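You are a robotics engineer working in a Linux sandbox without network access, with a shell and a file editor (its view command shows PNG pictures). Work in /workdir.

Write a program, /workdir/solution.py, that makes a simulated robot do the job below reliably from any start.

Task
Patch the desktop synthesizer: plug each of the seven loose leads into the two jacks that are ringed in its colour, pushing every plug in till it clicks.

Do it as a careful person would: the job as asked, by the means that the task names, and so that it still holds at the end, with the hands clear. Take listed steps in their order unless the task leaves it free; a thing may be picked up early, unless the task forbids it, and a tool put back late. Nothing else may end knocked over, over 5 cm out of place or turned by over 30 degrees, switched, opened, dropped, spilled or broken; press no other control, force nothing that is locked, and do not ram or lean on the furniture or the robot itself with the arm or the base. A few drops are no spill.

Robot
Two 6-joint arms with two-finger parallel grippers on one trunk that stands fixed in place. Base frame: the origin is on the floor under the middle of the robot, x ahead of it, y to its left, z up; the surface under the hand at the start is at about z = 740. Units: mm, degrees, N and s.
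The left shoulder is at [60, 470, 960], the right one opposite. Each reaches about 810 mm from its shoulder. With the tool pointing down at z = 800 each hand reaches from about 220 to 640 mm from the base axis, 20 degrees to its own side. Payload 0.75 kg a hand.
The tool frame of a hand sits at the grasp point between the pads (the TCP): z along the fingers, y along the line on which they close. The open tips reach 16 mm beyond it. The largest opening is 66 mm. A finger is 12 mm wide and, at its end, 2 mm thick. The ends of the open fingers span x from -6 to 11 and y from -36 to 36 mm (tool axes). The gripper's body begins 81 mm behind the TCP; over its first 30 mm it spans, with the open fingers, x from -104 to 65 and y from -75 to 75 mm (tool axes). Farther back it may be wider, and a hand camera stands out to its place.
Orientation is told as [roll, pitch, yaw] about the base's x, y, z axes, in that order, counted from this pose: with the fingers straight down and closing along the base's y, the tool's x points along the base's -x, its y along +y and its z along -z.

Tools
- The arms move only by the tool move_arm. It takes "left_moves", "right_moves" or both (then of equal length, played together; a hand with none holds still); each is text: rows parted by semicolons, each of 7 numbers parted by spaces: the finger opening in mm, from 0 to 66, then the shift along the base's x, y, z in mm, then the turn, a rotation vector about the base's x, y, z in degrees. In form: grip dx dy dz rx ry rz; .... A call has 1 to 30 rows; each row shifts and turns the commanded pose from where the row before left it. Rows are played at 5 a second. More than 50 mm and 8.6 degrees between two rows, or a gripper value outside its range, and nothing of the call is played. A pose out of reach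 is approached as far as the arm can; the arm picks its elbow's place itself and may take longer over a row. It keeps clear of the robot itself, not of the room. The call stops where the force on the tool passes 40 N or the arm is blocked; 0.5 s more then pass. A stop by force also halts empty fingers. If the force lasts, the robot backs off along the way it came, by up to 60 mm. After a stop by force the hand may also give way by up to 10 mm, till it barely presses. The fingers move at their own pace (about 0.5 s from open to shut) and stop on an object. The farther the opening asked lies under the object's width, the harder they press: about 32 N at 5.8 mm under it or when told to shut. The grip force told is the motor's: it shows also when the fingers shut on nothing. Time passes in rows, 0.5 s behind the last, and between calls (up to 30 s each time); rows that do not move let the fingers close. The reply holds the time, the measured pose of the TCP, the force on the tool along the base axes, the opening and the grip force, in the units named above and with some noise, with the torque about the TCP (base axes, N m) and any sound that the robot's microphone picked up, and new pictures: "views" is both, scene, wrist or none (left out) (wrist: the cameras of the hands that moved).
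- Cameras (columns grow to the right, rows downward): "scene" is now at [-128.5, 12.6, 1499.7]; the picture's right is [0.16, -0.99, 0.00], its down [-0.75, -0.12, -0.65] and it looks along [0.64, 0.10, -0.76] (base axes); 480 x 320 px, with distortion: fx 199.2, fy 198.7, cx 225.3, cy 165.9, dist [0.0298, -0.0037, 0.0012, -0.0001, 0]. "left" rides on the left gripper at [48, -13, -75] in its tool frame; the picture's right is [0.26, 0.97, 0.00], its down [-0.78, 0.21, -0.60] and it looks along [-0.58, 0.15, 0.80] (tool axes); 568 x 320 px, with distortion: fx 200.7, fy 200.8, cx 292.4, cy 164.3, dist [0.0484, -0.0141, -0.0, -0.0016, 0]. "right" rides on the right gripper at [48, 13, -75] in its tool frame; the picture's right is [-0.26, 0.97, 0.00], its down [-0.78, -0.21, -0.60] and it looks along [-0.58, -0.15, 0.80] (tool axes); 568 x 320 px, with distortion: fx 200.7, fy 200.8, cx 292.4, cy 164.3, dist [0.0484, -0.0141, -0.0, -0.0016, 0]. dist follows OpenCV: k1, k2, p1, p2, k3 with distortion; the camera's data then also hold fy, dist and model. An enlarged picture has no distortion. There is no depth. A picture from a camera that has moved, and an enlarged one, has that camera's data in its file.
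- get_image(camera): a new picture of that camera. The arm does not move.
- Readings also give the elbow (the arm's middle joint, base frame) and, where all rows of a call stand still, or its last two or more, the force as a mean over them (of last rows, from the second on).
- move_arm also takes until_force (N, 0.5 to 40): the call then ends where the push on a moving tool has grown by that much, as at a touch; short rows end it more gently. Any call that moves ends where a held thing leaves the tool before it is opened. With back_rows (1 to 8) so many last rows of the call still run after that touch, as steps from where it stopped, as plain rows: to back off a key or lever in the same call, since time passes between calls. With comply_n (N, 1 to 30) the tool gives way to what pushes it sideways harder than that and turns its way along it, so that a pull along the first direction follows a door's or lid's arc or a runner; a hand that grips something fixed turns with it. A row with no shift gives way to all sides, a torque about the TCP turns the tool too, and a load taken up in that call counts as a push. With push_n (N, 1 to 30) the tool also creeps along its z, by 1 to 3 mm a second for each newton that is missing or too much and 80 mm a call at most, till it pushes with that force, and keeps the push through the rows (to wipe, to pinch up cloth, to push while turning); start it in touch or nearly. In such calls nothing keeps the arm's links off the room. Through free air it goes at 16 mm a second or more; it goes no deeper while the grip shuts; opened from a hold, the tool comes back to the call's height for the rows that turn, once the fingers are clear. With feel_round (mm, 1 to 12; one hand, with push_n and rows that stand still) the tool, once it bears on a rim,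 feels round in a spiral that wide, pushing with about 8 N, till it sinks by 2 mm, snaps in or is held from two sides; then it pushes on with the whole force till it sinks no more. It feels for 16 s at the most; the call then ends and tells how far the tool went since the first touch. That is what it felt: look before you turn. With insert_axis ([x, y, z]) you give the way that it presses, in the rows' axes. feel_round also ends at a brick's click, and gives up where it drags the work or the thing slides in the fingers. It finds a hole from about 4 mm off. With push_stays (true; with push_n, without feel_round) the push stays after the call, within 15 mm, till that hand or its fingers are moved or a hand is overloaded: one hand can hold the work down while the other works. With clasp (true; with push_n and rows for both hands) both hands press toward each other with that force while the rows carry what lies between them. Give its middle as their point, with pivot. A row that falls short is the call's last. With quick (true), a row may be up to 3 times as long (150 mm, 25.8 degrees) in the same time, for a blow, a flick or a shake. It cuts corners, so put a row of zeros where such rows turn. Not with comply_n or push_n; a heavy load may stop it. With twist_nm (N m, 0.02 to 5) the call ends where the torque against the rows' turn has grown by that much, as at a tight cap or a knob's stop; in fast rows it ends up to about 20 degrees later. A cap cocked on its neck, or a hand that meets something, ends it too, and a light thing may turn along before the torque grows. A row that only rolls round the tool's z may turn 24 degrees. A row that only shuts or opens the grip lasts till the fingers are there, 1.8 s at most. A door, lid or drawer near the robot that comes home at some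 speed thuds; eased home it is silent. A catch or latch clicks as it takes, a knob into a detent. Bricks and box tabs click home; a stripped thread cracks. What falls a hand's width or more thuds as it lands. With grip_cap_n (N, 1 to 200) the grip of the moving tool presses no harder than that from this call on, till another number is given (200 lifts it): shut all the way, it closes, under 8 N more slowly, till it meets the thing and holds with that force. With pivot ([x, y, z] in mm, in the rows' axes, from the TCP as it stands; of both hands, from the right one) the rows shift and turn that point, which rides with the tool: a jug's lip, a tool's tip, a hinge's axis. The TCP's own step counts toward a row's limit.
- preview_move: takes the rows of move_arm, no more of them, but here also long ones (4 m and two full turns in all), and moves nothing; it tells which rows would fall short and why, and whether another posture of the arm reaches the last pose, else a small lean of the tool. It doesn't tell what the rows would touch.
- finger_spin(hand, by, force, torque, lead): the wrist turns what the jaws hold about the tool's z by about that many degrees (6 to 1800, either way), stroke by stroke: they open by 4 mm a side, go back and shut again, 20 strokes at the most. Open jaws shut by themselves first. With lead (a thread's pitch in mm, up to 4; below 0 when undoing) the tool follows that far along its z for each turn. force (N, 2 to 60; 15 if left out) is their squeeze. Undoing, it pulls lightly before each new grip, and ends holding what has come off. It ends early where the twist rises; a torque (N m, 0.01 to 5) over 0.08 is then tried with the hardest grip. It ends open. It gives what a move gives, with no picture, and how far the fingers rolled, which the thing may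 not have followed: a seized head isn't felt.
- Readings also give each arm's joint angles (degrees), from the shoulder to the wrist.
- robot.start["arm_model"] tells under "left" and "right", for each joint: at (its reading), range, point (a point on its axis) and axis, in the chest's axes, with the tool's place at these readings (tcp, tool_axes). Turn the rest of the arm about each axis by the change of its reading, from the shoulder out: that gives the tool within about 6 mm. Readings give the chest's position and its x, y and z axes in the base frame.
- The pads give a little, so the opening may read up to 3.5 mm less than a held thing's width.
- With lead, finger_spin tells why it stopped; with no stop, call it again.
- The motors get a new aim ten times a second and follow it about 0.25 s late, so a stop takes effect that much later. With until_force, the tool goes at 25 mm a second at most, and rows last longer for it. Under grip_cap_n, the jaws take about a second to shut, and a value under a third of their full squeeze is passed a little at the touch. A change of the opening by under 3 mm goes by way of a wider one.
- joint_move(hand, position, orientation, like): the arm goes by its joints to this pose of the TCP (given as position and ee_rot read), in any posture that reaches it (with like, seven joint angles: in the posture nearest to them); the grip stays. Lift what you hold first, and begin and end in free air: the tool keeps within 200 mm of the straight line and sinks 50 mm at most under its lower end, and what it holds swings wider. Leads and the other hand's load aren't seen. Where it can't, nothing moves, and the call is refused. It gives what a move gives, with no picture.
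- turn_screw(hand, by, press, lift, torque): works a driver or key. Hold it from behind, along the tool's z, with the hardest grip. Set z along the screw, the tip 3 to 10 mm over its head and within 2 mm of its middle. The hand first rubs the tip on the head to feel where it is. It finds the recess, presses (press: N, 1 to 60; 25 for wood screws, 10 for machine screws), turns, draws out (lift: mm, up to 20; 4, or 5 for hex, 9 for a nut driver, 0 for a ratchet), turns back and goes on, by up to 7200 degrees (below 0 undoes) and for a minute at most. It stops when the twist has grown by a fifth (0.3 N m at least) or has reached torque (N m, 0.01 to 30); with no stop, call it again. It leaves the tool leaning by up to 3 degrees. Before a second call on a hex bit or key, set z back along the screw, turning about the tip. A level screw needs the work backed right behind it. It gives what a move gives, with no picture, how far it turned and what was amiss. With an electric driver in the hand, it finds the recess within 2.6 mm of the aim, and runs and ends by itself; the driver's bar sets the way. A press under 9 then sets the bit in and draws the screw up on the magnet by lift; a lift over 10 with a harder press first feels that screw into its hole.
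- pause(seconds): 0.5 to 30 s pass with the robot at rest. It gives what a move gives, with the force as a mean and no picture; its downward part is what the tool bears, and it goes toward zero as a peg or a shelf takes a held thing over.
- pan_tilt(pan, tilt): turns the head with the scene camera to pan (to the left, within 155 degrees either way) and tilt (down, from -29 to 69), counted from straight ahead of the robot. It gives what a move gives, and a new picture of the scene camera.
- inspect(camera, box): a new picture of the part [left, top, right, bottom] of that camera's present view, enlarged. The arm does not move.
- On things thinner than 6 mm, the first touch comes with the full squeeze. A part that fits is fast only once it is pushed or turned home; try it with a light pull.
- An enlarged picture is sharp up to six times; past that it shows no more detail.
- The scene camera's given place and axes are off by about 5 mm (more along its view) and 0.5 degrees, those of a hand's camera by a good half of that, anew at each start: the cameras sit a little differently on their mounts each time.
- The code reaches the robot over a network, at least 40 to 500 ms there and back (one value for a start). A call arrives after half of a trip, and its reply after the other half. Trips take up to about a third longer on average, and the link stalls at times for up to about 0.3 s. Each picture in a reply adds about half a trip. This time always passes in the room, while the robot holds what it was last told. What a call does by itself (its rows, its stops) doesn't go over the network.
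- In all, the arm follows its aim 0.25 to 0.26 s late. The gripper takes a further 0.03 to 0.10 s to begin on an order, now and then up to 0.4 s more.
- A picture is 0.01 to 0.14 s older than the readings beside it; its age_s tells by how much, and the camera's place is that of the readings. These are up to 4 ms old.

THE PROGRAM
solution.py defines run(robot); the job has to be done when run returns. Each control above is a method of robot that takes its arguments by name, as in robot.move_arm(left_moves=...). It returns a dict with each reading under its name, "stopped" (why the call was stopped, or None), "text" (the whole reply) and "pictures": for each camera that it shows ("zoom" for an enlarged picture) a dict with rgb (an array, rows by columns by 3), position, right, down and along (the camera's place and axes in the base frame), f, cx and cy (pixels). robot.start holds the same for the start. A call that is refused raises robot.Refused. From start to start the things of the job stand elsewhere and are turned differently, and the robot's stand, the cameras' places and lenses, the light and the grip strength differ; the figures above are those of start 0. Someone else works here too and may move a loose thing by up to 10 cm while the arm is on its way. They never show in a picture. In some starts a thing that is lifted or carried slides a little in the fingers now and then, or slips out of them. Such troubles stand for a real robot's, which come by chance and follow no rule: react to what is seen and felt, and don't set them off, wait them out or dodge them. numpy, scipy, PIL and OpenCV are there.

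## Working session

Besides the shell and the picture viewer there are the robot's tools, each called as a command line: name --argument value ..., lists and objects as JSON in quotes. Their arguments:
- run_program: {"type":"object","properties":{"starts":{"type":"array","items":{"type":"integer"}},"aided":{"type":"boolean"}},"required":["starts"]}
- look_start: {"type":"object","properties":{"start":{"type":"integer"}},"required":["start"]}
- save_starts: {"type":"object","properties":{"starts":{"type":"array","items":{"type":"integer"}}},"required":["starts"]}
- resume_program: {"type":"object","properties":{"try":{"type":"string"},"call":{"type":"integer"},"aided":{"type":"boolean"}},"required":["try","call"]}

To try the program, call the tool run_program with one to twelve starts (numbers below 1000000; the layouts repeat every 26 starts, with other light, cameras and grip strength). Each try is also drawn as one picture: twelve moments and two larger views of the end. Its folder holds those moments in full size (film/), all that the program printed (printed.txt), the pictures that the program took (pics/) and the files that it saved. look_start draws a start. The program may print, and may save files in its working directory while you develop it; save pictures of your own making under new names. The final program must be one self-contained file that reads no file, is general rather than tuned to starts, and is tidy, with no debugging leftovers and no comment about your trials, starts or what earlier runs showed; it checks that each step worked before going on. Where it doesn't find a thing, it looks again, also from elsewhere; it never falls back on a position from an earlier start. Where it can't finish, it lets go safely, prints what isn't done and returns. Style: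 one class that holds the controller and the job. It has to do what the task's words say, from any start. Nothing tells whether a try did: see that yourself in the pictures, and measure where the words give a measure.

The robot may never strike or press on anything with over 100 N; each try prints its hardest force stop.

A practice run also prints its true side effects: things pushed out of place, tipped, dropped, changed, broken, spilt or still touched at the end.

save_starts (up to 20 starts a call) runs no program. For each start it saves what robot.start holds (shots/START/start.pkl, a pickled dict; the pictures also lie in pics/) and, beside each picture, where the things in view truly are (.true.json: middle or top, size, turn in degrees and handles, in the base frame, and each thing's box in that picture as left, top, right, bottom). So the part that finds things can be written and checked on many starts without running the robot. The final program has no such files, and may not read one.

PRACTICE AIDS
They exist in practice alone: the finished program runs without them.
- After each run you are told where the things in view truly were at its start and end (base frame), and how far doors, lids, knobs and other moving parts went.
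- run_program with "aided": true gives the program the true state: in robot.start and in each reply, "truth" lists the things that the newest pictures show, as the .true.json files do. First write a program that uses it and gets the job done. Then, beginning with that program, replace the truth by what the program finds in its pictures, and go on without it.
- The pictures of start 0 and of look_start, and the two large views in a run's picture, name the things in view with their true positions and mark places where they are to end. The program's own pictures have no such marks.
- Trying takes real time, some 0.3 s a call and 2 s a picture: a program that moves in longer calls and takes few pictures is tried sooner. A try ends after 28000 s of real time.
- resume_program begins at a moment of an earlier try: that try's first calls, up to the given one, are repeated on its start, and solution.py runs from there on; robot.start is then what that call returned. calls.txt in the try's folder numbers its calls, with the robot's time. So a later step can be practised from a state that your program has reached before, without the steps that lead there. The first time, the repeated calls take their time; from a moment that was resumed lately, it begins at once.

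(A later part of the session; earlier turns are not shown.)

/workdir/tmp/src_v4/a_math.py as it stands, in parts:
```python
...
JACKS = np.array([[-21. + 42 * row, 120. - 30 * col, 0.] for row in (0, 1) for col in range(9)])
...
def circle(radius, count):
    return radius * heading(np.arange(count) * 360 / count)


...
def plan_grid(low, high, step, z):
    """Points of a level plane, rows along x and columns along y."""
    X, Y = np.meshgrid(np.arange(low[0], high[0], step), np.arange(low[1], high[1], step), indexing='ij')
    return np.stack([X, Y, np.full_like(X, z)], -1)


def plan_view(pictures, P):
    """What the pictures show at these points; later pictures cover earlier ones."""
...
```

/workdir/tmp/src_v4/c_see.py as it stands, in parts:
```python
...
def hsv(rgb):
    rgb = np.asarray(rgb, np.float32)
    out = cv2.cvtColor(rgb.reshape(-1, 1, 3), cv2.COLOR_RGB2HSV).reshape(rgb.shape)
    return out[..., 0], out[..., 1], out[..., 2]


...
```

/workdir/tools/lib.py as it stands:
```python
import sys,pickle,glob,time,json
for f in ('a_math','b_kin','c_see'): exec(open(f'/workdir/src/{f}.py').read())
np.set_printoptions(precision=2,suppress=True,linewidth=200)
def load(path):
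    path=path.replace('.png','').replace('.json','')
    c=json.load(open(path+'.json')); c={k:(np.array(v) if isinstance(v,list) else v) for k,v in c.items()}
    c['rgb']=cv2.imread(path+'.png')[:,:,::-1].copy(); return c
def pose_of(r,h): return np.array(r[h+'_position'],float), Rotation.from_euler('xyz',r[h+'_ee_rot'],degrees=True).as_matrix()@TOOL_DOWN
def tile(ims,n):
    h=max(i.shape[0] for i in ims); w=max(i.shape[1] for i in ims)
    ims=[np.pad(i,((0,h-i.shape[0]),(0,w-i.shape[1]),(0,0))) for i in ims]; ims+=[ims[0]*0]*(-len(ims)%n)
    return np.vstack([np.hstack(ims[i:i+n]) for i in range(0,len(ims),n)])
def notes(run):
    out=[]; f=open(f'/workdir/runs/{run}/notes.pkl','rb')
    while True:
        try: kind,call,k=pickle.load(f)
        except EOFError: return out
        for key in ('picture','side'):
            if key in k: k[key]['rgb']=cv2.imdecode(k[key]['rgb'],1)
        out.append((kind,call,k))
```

View /workdir/tmp/a.png

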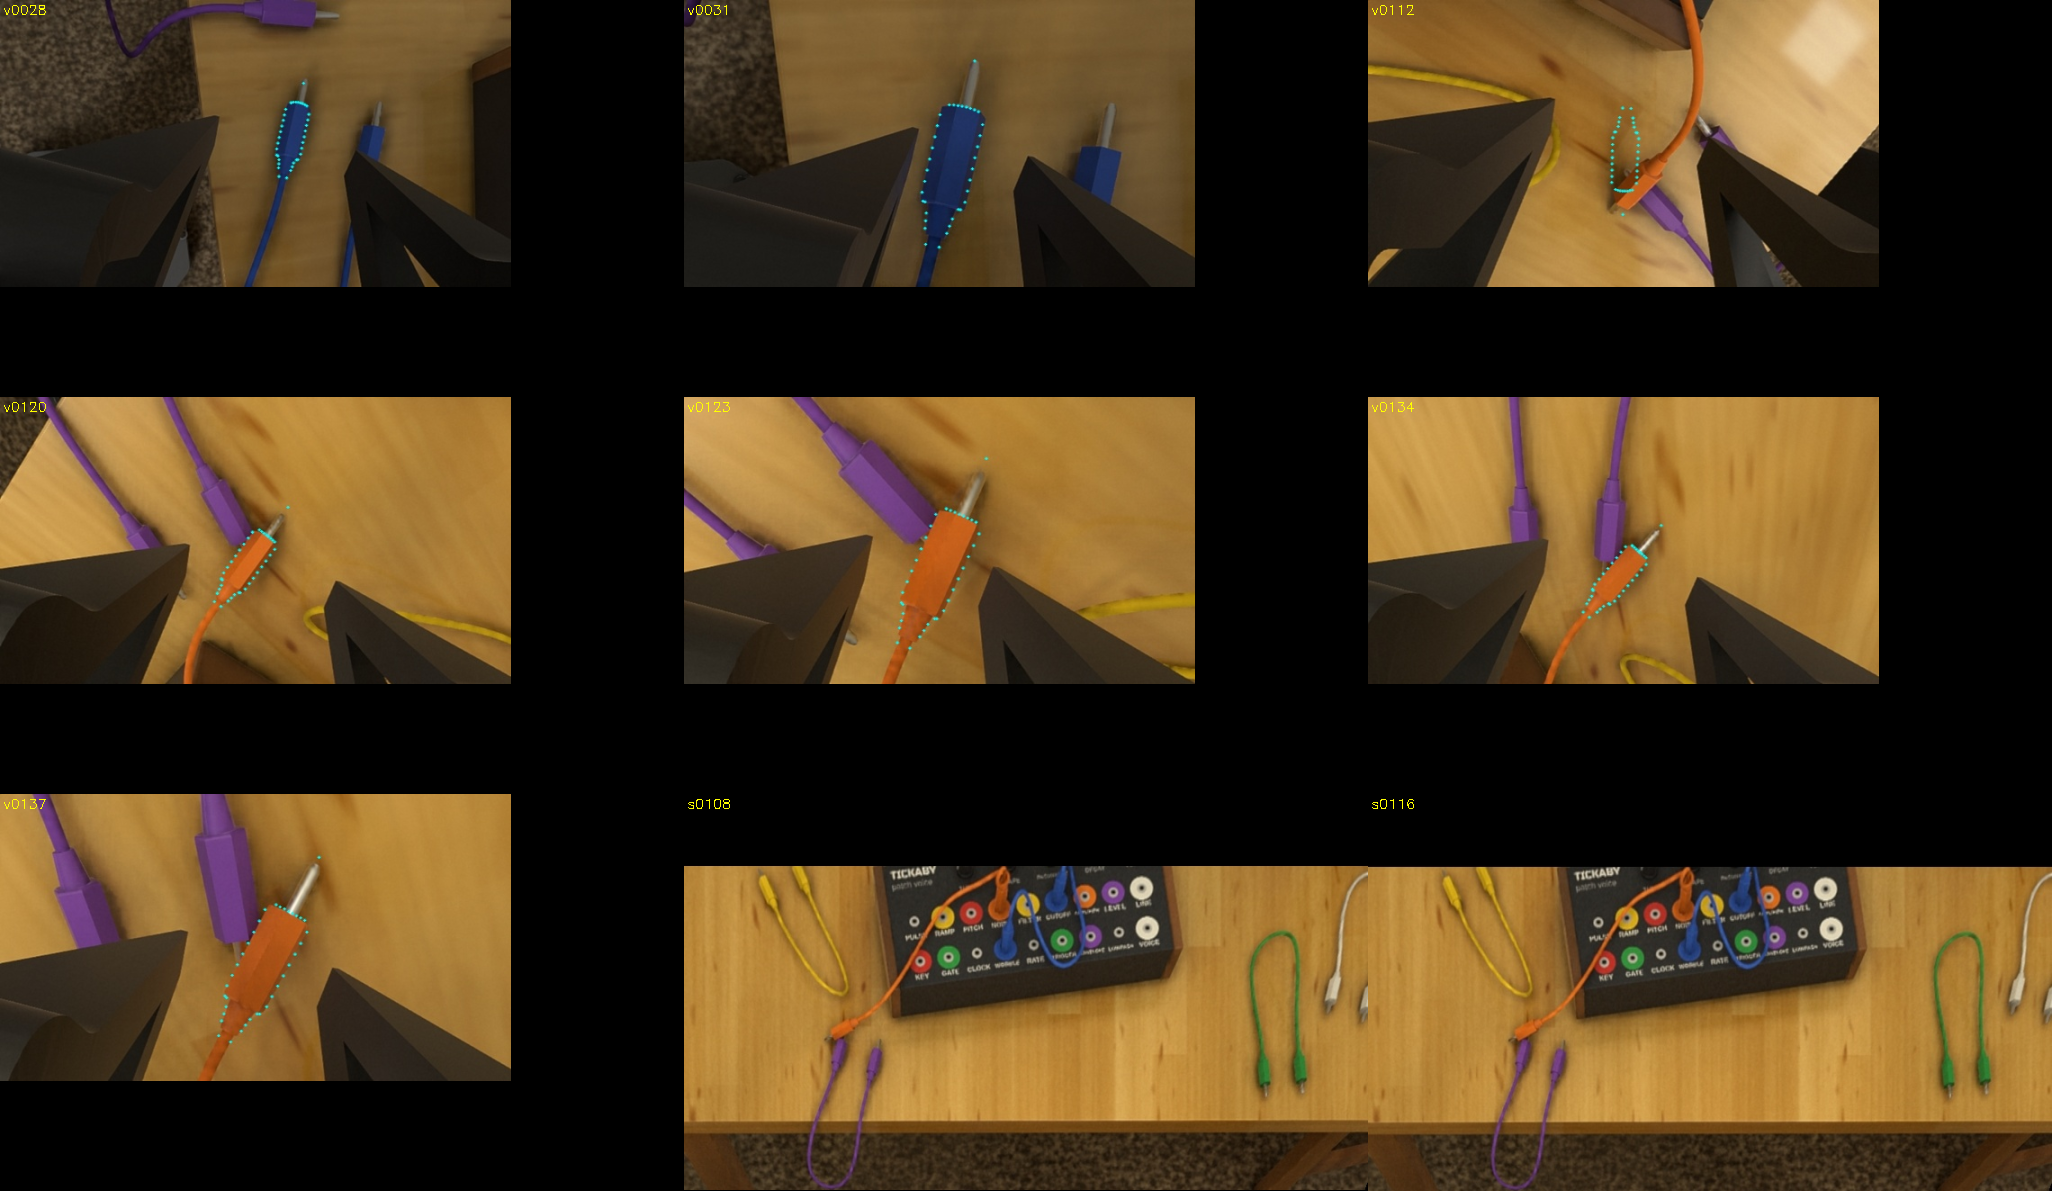

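```bash
cd /workdir && cat > tools/t_seen.py <<'EOF'
import re,sys,collections
for run in sys.argv[1:]:
    print('##',run); out=collections.defaultdict(set)
    for l in open(run+'/out.txt'):
        if ' seen ' in l:
            name=l.split()[2]
            c=re.findall(r'\((\d\.\d+), array\(\[\s*(-?\d+)\.,\s*(-?\d+)\.',l)
            out[name].add(' '.join(f'{s}({x},{y})' if float(s)<0.8 else s for s,x,y in c[:4]))
    for n,v in out.items(): print(' ',n,' | '.join(x for x in v if '(' in x))
EOF
python3 tools/t_seen.py runs/026_start*; awk '$1>=379 && $1<=420' runs/026_start14/out.txt | cut -c1-130
```

```text
## runs/026_start0
  red 1.0 0.36(470,134) 0.34(442,107)
  orange 1.0 0.49(497,24)
  yellow 1.0 0.34(512,114) 0.31(415,92) | 0.99 0.35(518,122)
  green 1.0 0.36(454,-57) 0.35(419,-67) | 0.9 0.79(470,-229) 0.41(657,50) 0.35(610,5)
  blue 1.0 0.37(490,-40) 0.3(418,-140)
  purple 1.0 0.47(497,-102) 0.45(476,-123) 0.36(465,-79) | 0.85 0.77(528,201)
  white 1.0 1.0 0.3(342,-309) | 1.0 0.34(507,-133) 0.32(348,-50) 0.31(464,-155)
## runs/026_start14
  red 0.99 0.5(576,-7) 0.43(565,-61) 0.35(564,5)
  orange 1.0 0.3(585,-275) | 0.67(429,86) 0.43(594,-87) 0.39(577,-37) 0.34(481,31) | 0.64(429,85) 0.45(595,-87) 0.39(577,-38) 0.35(482,31) | 0.99 0.45(596,-87) 0.36(586,-34) 0.36(592,-55) | 0.96 0.88 0.37(643,-268)
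  yellow 0.77(600,136) 0.71(583,172) | 0.78(600,136) 0.66(583,172) | 0.85 0.51(527,18) 0.31(600,-31) | 0.49(588,112) 0.47(527,17) 0.32(522,29) | 1.0 0.55(479,8)
  green 
  blue 
  purple 1.0 0.38(496,-242)
  white 1.0 0.34(588,-384) 0.33(378,-243) 0.31(532,-255) | 1.0 0.73(600,-388) 0.51(604,-4) 0.48(600,20) | 0.99 0.34(515,-271) 0.33(375,-240) | 1.0 1.0 0.47(600,20) 0.42(604,2)
## runs/026_start5
  red 
  orange 0.72(438,211) 0.61(475,19) 0.32(483,-173) 0.31(403,149)
  yellow 1.0 0.43(482,119) 0.34(461,133) | 0.95 0.55(392,36) 0.49(390,176) 0.43(417,56)
  green 0.9 0.85 0.41(578,19) 0.39(625,64) | 1.0 0.38(421,-39) 0.35(397,-101)
  blue 0.98 0.36(461,-42) 0.36(478,-73) | 0.97 0.94 0.31(683,-150) 0.31(684,-138)
  purple 0.78(249,13) 0.39(400,-24) 0.38(387,9) 0.37(374,19)
  white 0.89 0.8 0.37(518,96) 0.33(520,120) | 0.99 0.32(446,-137)
## runs/026_start9
  red 0.85 0.39(506,134) 0.34(477,107) | 0.9 0.77(472,-460)
  orange 1.0 1.0 0.31(639,-726) | 1.0 0.42(497,-83)
  yellow 1.0 0.4(529,79)
  green 0.99 0.74(455,-241) 0.4(650,112) 0.37(604,68) | 0.99 0.95 0.4(650,112) 0.37(604,69) | 1.0 0.35(462,-45) | 0.94 0.32(363,-288)
  blue 1.0 0.37(434,-44) 0.35(408,-8) | 1.0 1.0 0.46(492,-692) 0.41(510,-684)
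  purple 0.86 0.75(322,209) | 0.99 0.39(458,-72) 0.34(488,-116)
  white 1.0 0.41(496,-147) | 1.0 1.0 0.42(468,-722) 0.32(568,106)
 379     miss [-0.9 -0.6 -0.7] [ 20.6  41.1 101.5  37.4  66.1  35.1] [4.3, -1.5, 5.5]
 380    gap 9.3
 381    held [-1.9  0.9  0.7] pitch 9.92 count 48 needed 25 angle 40.03 
 382     miss [-0.9  0.6 -1.5] [ 12.1  14.  122.7  66.3  29.6 -98.6] [5.4, 0.3, -2.7]
 383    panel right [ 2.6 -1.9 -3.2] [ 0.3  1.6 -1.4] count 232
 383    tip [-45.3 -46.4  42.9] slant 0.41
 383    azimuth 50.0 oblique 30.01 glide [-0.5 -0.8  1. ]
 384     miss [ 0.4 -0.7 -0.8] [ 14.6  19.1 116.3  65.   29.6 -96. ] [-6.7, -2.4, 1.4]
 385     miss [-0.1 -1.1 -0.6] [ 16.6  24.  113.4  68.6  27.7 -98.3] [-6.1, -2.9, 3.1]
 386     miss [ 0.1 -0.9 -0.8] [ 17.1  25.2 112.6  69.5  27.3 -99. ] [-6.2, -2.2, 3.3]
 387    panel right [ 0.1 -1.1 -0.5] [ 0.2  1.6 -1.4] count 215
 387    tip [-5.  -5.4  8.9] slant 0.12
 387    held [-1.9 -0.8  3.4] pitch -2.11 count 47 needed 57 angle 42.14 
 388     miss [-0.7 -0.4 -0. ] [ 17.3  26.  112.2  70.5  27.  -99.8] [-6.7, -2.8, 3.4]
 389     miss [ 0.   0.3 -0.5] [  17.7   26.9  111.5   71.    26.7 -100.1] [-4.2, -3.7, 3.3]
 390     miss [-0.8  0.3  0.1] [  18.1   27.5  111.2   71.6   26.2 -101.1] [-4.5, -2.6, 3.7]
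 391    push 7.0 [ 0.9  0.8 -3.1] [2.8, 0.7, 9.2]
 392    push 11.0 [-0.1 -1.3 -9.4] [5.3, 3.2, 7.0]
 393    push 15.0 [  0.2  -1.9 -11.8] [0.3, 0.2, 18.1]
 394    push 20.0 [  0.3  -1.5 -13.6] [4.1, 1.6, 22.1]
 395    push 26.0 [  0.4  -2.1 -14.5] [2.6, 2.0, 25.4]
 396    panel right [ 0.9 -1.1 -0.2] [ 0.2  1.6 -1.5] count 84
 396    tip [  0.6  -1.1 -14.4] slant 3.51
 397     miss [ -9.    1.5 -18.4] [ 18.9  27.6 111.1  64.4  26.2 -97.5] [7.4, 4.7, -19.9]
 398     miss [-0.2 -0.  -1.8] [ 16.4  24.3 113.2  68.6  27.8 -99. ] [6.8, 2.9, -6.1]
 399     miss [ 0.1 -0.3 -1. ] [ 16.9  25.4 112.5  69.3  27.4 -99.2] [-5.2, -2.6, 2.9]
 400    panel right [-8.9  1.9  0.1] [ 0.2  1.5 -3.3] count 201
 400    tip [ 4.6 -8.7  8.6] slant 0.11
 400    held [-3.4 -1.   4.3] pitch 4.56 count 42 needed 55 angle 35.47 
 401     miss [-1.5 -1.1 -2.3] [  17.8   25.3  114.    71.5   26.5 -100.9] [8.0, 0.8, -4.2]
 402     miss [-0.3 -0.1  1.9] [  18.1   25.4  113.9   73.6   26.  -102.6] [-5.8, -2.8, 3.3]
 403     miss [ 0.8 -1.2  0.1] [  18.2   26.6  113.1   74.5   25.9 -103.6] [-6.3, -1.8, 2.0]
 404    push 7.0 [-0.  -1.7 -6.3] [5.8, 2.6, 6.0]
 405    push 11.0 [  0.4  -1.7 -10.4] [1.7, 1.6, 13.3]
 406    push 15.0 [  0.8  -1.7 -12.3] [-0.3, 1.0, 20.6]
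 407    push 20.0 [  0.6  -1.8 -13.8] [-0.3, 1.1, 21.0]
 408    push 26.0 [  0.7  -1.9 -14.3] [-2.4, 0.8, 29.3]
 409    panel right [ 0.9 -0.9  0.1] [ 0.2  1.6 -3.3] count 96
 409    tip [  0.7  -0.6 -14.5] slant 2.09
 410     miss [-1.6  2.4 -3.3] [  18.8   25.2  112.9   69.2   26.1 -100.7] [0.2, 0.4, -4.8]
 411     miss [-0.4 -0.5 -3.1] [  16.8   23.5  115.3   70.9   27.1 -100.9] [7.7, 3.7, -5.2]
 412     miss [-0.9 -0.8 -1. ] [  17.4   24.2  114.9   71.9   26.5 -101.3] [-6.1, -2.2, 3.4]
 413    panel right [-6.7  0.8  0.1] [ 0.2  1.6 -4.7] count 196
 413    tip [ 1.3 -7.8  7.3] slant 0.11
 413    held [-3.9 -1.2  5.2] pitch 3.47 count 37 needed 54 angle 36.56 
 414     miss [ 0.4 -0.3  0.3] [  18.    24.3  115.4   73.2   26.1 -102.8] [7.6, 2.4, -4.4]
 415     miss [-0.2 -0.8 -0.6] [  18.2   25.1  115.1   74.2   25.9 -103.6] [-5.1, -2.9, 1.8]
 416     miss [ 0.1 -0.  -0.3] [  18.8   25.8  114.7   75.5   25.1 -104.3] [-5.3, -2.5, 3.7]
 417    push 7.0 [ 0.6 -1.1 -6.6] [5.8, 1.7, 4.5]
 418    push 11.0 [  0.4  -1.2 -10.5] [5.0, 3.8, 7.2]
 419    push 15.0 [  0.8  -1.7 -12.1] [1.7, 0.7, 17.3]
 420    heard snap move_arm
 420    push 20.0 [  0.9  -1.7 -15. ] [2.0, 2.0, 18.3]
```

```bash
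cd /workdir && ls runs/026_start5/pics | head -8; ls runs/026_start5/pics | wc -l; sed -n 385,395p runs/026_start5/calls.txt; cat tools/ed.py; cat mk.py
```

```text
000_left.json
000_left.png
000_right.json
000_right.png
000_scene.json
000_scene.png
003_scene.json
003_scene.png
656
385 489.1 s joint_move
386 489.3 s inspect
387 489.6 s inspect
388 489.9 s inspect
389 490.2 s inspect
390 490.5 s inspect
391 490.8 s inspect
392 491.5 s inspect
393 491.8 s inspect
394 496.2 s joint_move
395 498.1 s move_arm
import re
class F:
    def __init__(s, name): s.p=f'/workdir/src/{name}.py'; s.t=open(s.p).read()
    def sub(s, old, new, count=1):
        assert old in s.t, old[:80]
        s.t=s.t.replace(old,new,count) if count else s.t.replace(old,new)
    def method(s, name, text):
        m=re.search(r'    def %s\(.*?(?=\n    def |\n    # [A-Z][a-z ]*\.\n\n|\n\ndef run)'%name, s.t, re.S); assert m, name
        s.t=s.t[:m.start()]+text.strip('\n')+'\n'+s.t[m.end():] if text else s.t[:m.start()]+s.t[m.end()+1:]
    def func(s, name, text):
        m=re.search(r'^def %s\(.*?(?=\n\ndef |\Z)'%name, s.t, re.S|re.M); assert m, name
        s.t=s.t[:m.start()]+text.strip('\n')+'\n'+s.t[m.end():] if text else s.t[:m.start()]+s.t[m.end()+2:]
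    def save(s): open(s.p,'w').write(s.t)
#!/usr/bin/env python3
"""mk.py [final] [limit=N] [peek=1] [resume=runs/xxx:call]"""
import sys,base64,re
a=dict(x.split('=') if '=' in x else (x,1) for x in sys.argv[1:])
src=''.join(open(f'/workdir/src/{f}.py').read() for f in ('a_math','b_kin','c_see','d_job'))
if 'final' in a:
    src=''.join(l for l in src.splitlines(True) if not l.rstrip().endswith('#D'))
else:
    res,base='',0
    if 'resume' in a:
        d,c=a['resume'].split(':'); base=int(c); res=base64.b64encode(open(f'{d}/state{base:04d}.pkl','rb').read()).decode()
    src+=open('/workdir/src/z_dev.py').read()+f"LIMIT={a.get('limit',7)}\nPEEK={a.get('peek',0)}\nBASE={base}\nRESUME={res!r}\n"
open('/workdir/solution.py','w').write(src); compile(src,'solution.py','exec')
```

```bash
cd /workdir && cat > tools/t_holes.py <<'EOF'
exec(open('/workdir/tools/lib.py').read())
import os,re
ims=[]; E=[];Fl=[]
for run in sys.argv[1:]:
    st=sorted(glob.glob(f'runs/{run}/state*.pkl')); S=sorted(glob.glob(f'runs/{run}/s0*.jpg'))
    for a,b in zip(st,st[1:]):
        c=int(a[-8:-4]); A=pickle.load(open(a,'rb')); B=pickle.load(open(b,'rb'))
        e=min(int(s[-8:-4]) for s in S if int(s[-8:-4])>c)
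        pics=[load(f) for k in range(c+1,e+1) for f in glob.glob(f'runs/{run}/pics/{k:03d}_*.png')]
        axes,origin=B['panel']; J=origin+JACKS@axes.T
        row=[]
        for j,name in sorted(A['rings'].items()):
            ring=np.median(plan_view(pics,J[j]+circle(8.5,24)[None]),(0,1))
            core=plan_view(pics,plan_grid(J[j]-1.5,J[j]+1.6,0.5,J[j][2])).max(2).min()
            nut=np.median(plan_view(pics,J[j]+circle(3.4,16)[None]),(0,1))
            f=(core/nut.max(),hsv(nut/A['palette']['white'])[1],nut.max()/A['palette']['white'].max())
            (Fl if j in A['seated'] else E).append((*f,name,run,c,j))
            row.append(plan_view(pics,plan_grid(J[j]-14,J[j]+14,0.4,J[j][2]))[::-1,::-1,::-1].astype(np.uint8)[:70,:70])
        if a in st[3::4]: ims+=row
cv2.imwrite('tmp/a.png',tile(ims,14))
for L,t in ((E,'open'),(Fl,'filled')):
    X=np.array([l[:3] for l in L],float); print(t,len(L),np.percentile(X,[0,2,10,50,90,98,100],axis=0).T)
print(sorted(Fl,key=lambda l:l[0]+l[1])[:8]); print(sorted(E,key=lambda l:-l[0]-l[1])[:8])
EOF
python3 tools/t_holes.py 026_start0 026_start5 026_start9 026_start14 | sed 's/np.float32(//g; s/array(//g; s/, dtype=float32)//g'
```

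```text
open 548 [[ nan  nan  nan  nan  nan  nan  nan]
 [0.   0.   0.   0.   0.43 0.74 0.87]
 [0.   0.   0.   0.   0.95 1.04 1.23]]
filled 516 [[ nan  nan  nan  nan  nan  nan  nan]
 [0.   0.   0.   0.   0.79 0.89 0.96]
 [0.   0.   0.   0.   0.72 0.88 0.99]]
[(0.025396826), 0.1, 0.919708), 'purple', '026_start0', 392, 6), (0.0), 0.29, 0.19562043), 'blue', '026_start0', 246, 3), (0.48979592), 0.04, 0.14306569), 'blue', '026_start0', 246, 14), (0.26943004), 0.42, 0.5635036), 'blue', '026_start0', 392, 14), (0.6055046), 0.21, 0.31824818), 'blue', '026_start0', 113, 3), (0.5882353), 0.27, 0.24817519), 'orange', '026_start0', 165, 12), (0.85333335), 0.08, 0.2189781), 'blue', '026_start0', 308, 3), (0.925), 0.08, 0.23357664), 'blue', '026_start0', 113, 14)]
[(1.325), 0.58, 0.46715328), 'green', '026_start0', 75, 5), (1.0157728), 0.73, 0.9255474), 'blue', '026_start0', 75, 3), (0.9971671), 0.68, 1.0306569), 'red', '026_start0', 75, 0), (0.84729064), 0.82, 1.1854014), 'orange', '026_start0', 75, 12), (0.75956285), 0.87, 1.0686132), 'orange', '026_start0', 75, 15), (1.0035843), 0.61, 0.81459856), 'green', '026_start0', 75, 1), (0.8955224), 0.7, 0.9781022), 'red', '026_start0', 75, 11), (0.89047617), 0.68, 1.2262774), 'yellow', '026_start0', 75, 10)]/workdir/tools/t_holes.py:16: RuntimeWarning: invalid value encountered in scalar divide
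  f=(core/nut.max(),hsv(nut/A['palette']['white'])[1],nut.max()/A['palette']['white'].max())
```

View /workdir/tmp/a.png

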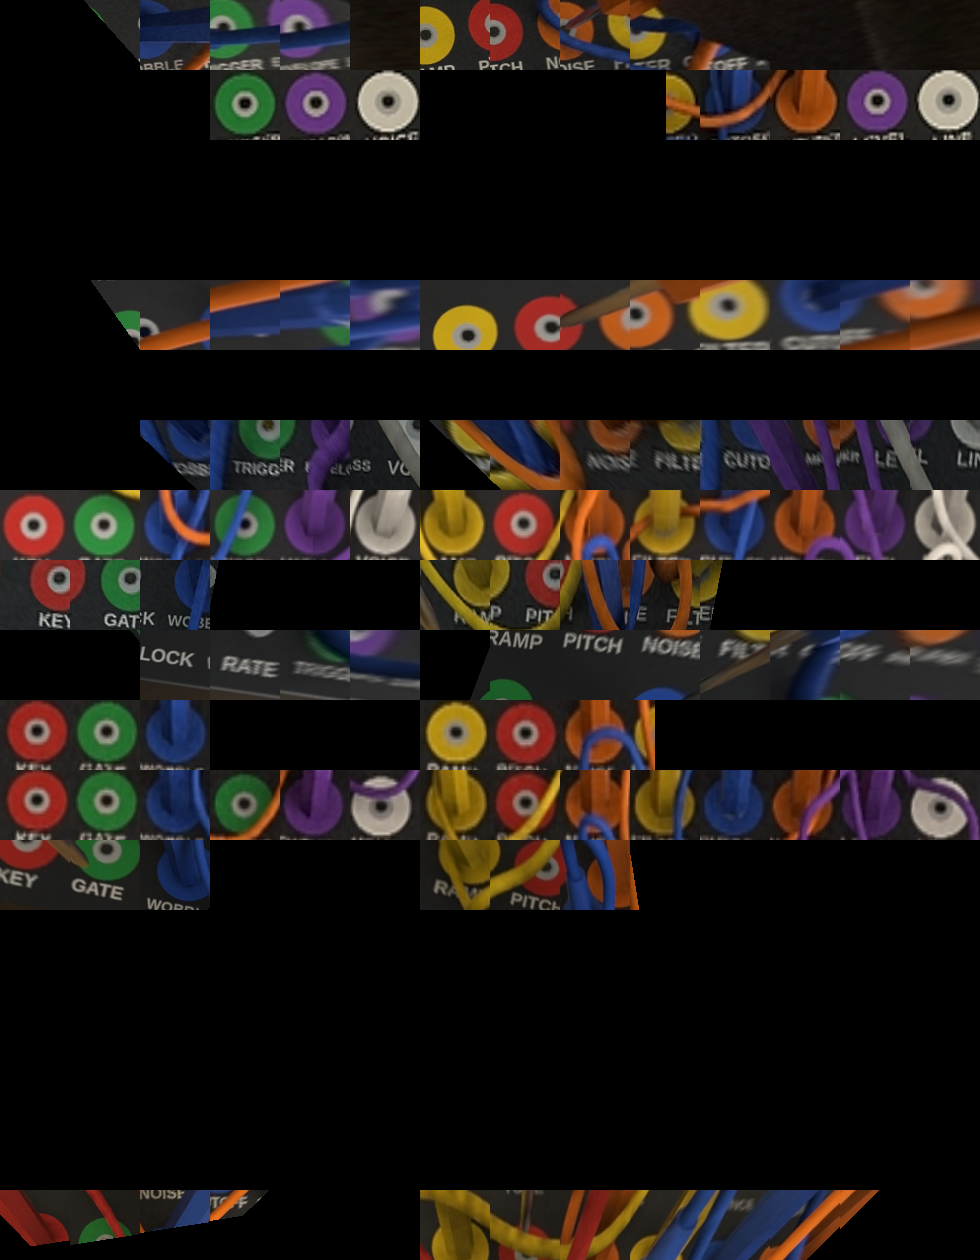

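```bash
cd /workdir && ls runs/026_start5/pics | grep png | sed -n '4,40p' | tr '\n' ' '; ls runs/026_start5/pics | tail -2; grep -c inspect runs/026_start5/calls.txt; head -32 runs/026_start5/calls.txt | tr '\n' ';'
```

```text
003_scene.png 004_zoom.png 005_zoom.png 006_zoom.png 007_zoom.png 008_zoom.png 009_zoom.png 010_zoom.png 011_zoom.png 012_zoom.png 013_zoom.png 014_zoom.png 015_zoom.png 016_zoom.png 017_zoom.png 018_zoom.png 019_zoom.png 020_zoom.png 022_zoom.png 023_zoom.png 024_zoom.png 025_zoom.png 026_zoom.png 027_zoom.png 032_zoom.png 036_zoom.png 039_zoom.png 042_zoom.png 046_zoom.png 057_zoom.png 058_zoom.png 060_zoom.png 061_zoom.png 062_zoom.png 063_zoom.png 068_zoom.png 072_zoom.png 673_zoom.json
673_zoom.png
324
1 1.7 s joint_move;2 3.3 s joint_move;3 4.7 s pan_tilt;4 5.1 s inspect;5 5.4 s inspect;6 5.7 s inspect;7 6.0 s inspect;8 6.3 s inspect;9 6.5 s inspect;10 7.0 s inspect;11 7.2 s inspect;12 7.5 s inspect;13 7.8 s inspect;14 8.1 s inspect;15 8.4 s inspect;16 8.7 s inspect;17 9.0 s inspect;18 9.3 s inspect;19 9.6 s inspect;20 11.2 s inspect;21 11.5 s inspect;22 11.8 s inspect;23 12.1 s inspect;24 12.3 s inspect;25 12.7 s inspect;26 13.4 s inspect;27 17.9 s joint_move;28 19.6 s move_arm;29 20.9 s move_arm;30 21.1 s inspect;31 23.0 s move_arm;32 24.1 s move_arm;
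```

```bash
cd /workdir && cat >> tools/lib.py <<'EOF'
def zooms(run):
    calls=[int(l.split()[0]) for l in open(f'/workdir/runs/{run}/calls.txt') if l.strip().endswith('inspect')]
    return dict(zip(calls,sorted(glob.glob(f'/workdir/runs/{run}/pics/*_zoom.png'),key=lambda f:int(f.split('/')[-1].split('_')[0]))))
EOF
sed -i "s|pics=\[load(f) for k in range(c+1,e+1).*|Z=zooms(run); pics=[load(Z[k]) for k in range(c+1,e+1)]|" tools/t_holes.py && python3 tools/t_holes.py 026_start0 026_start5 026_start9 026_start14 | sed 's/np.float32(//g; s/array(//g; s/, dtype=float32)//g'
```

```text
open 548 [[0.   0.01 0.03 0.14 0.17 0.37 0.59]
 [0.   0.   0.01 0.09 0.24 0.34 0.65]
 [0.49 0.63 0.73 0.89 1.   1.07 1.1 ]]
filled 516 [[0.21 0.29 0.53 0.89 1.02 1.07 1.46]
 [0.   0.02 0.06 0.75 0.91 0.95 0.97]
 [0.25 0.31 0.44 0.61 0.76 0.87 0.97]]
[(0.30638298), 0.01, 0.68613136), 'white', '026_start0', 550, 17), (0.3319149), 0.01, 0.68613136), 'white', '026_start0', 580, 17), (0.32478634), 0.02, 0.6832117), 'white', '026_start0', 610, 17), (0.33755276), 0.02, 0.6919708), 'white', '026_start0', 525, 17), (0.4402985), 0.02, 0.78248173), 'white', '026_start0', 748, 8), (0.46551725), 0.02, 0.6773723), 'white', '026_start0', 748, 17), (0.45217392), 0.04, 0.67153287), 'white', '026_start0', 718, 17), (0.49438202), 0.02, 0.77956206), 'white', '026_start0', 580, 8)]
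[(0.4), 0.65, 0.7007299), 'yellow', '026_start0', 246, 13), (0.39834026), 0.64, 0.70364964), 'yellow', '026_start0', 287, 13), (0.3805668), 0.65, 0.72116786), 'yellow', '026_start0', 308, 13), (0.58536583), 0.42, 0.7182482), 'green', '026_start0', 610, 1), (0.53932583), 0.34, 0.7129506), 'purple', '026_start9', 413, 16), (0.425), 0.33, 0.6751055), 'yellow', '026_start14', 199, 13), (0.33460075), 0.38, 0.76788324), 'green', '026_start0', 718, 1), (0.37190083), 0.33, 0.68073136), 'yellow', '026_start14', 224, 13)]
```

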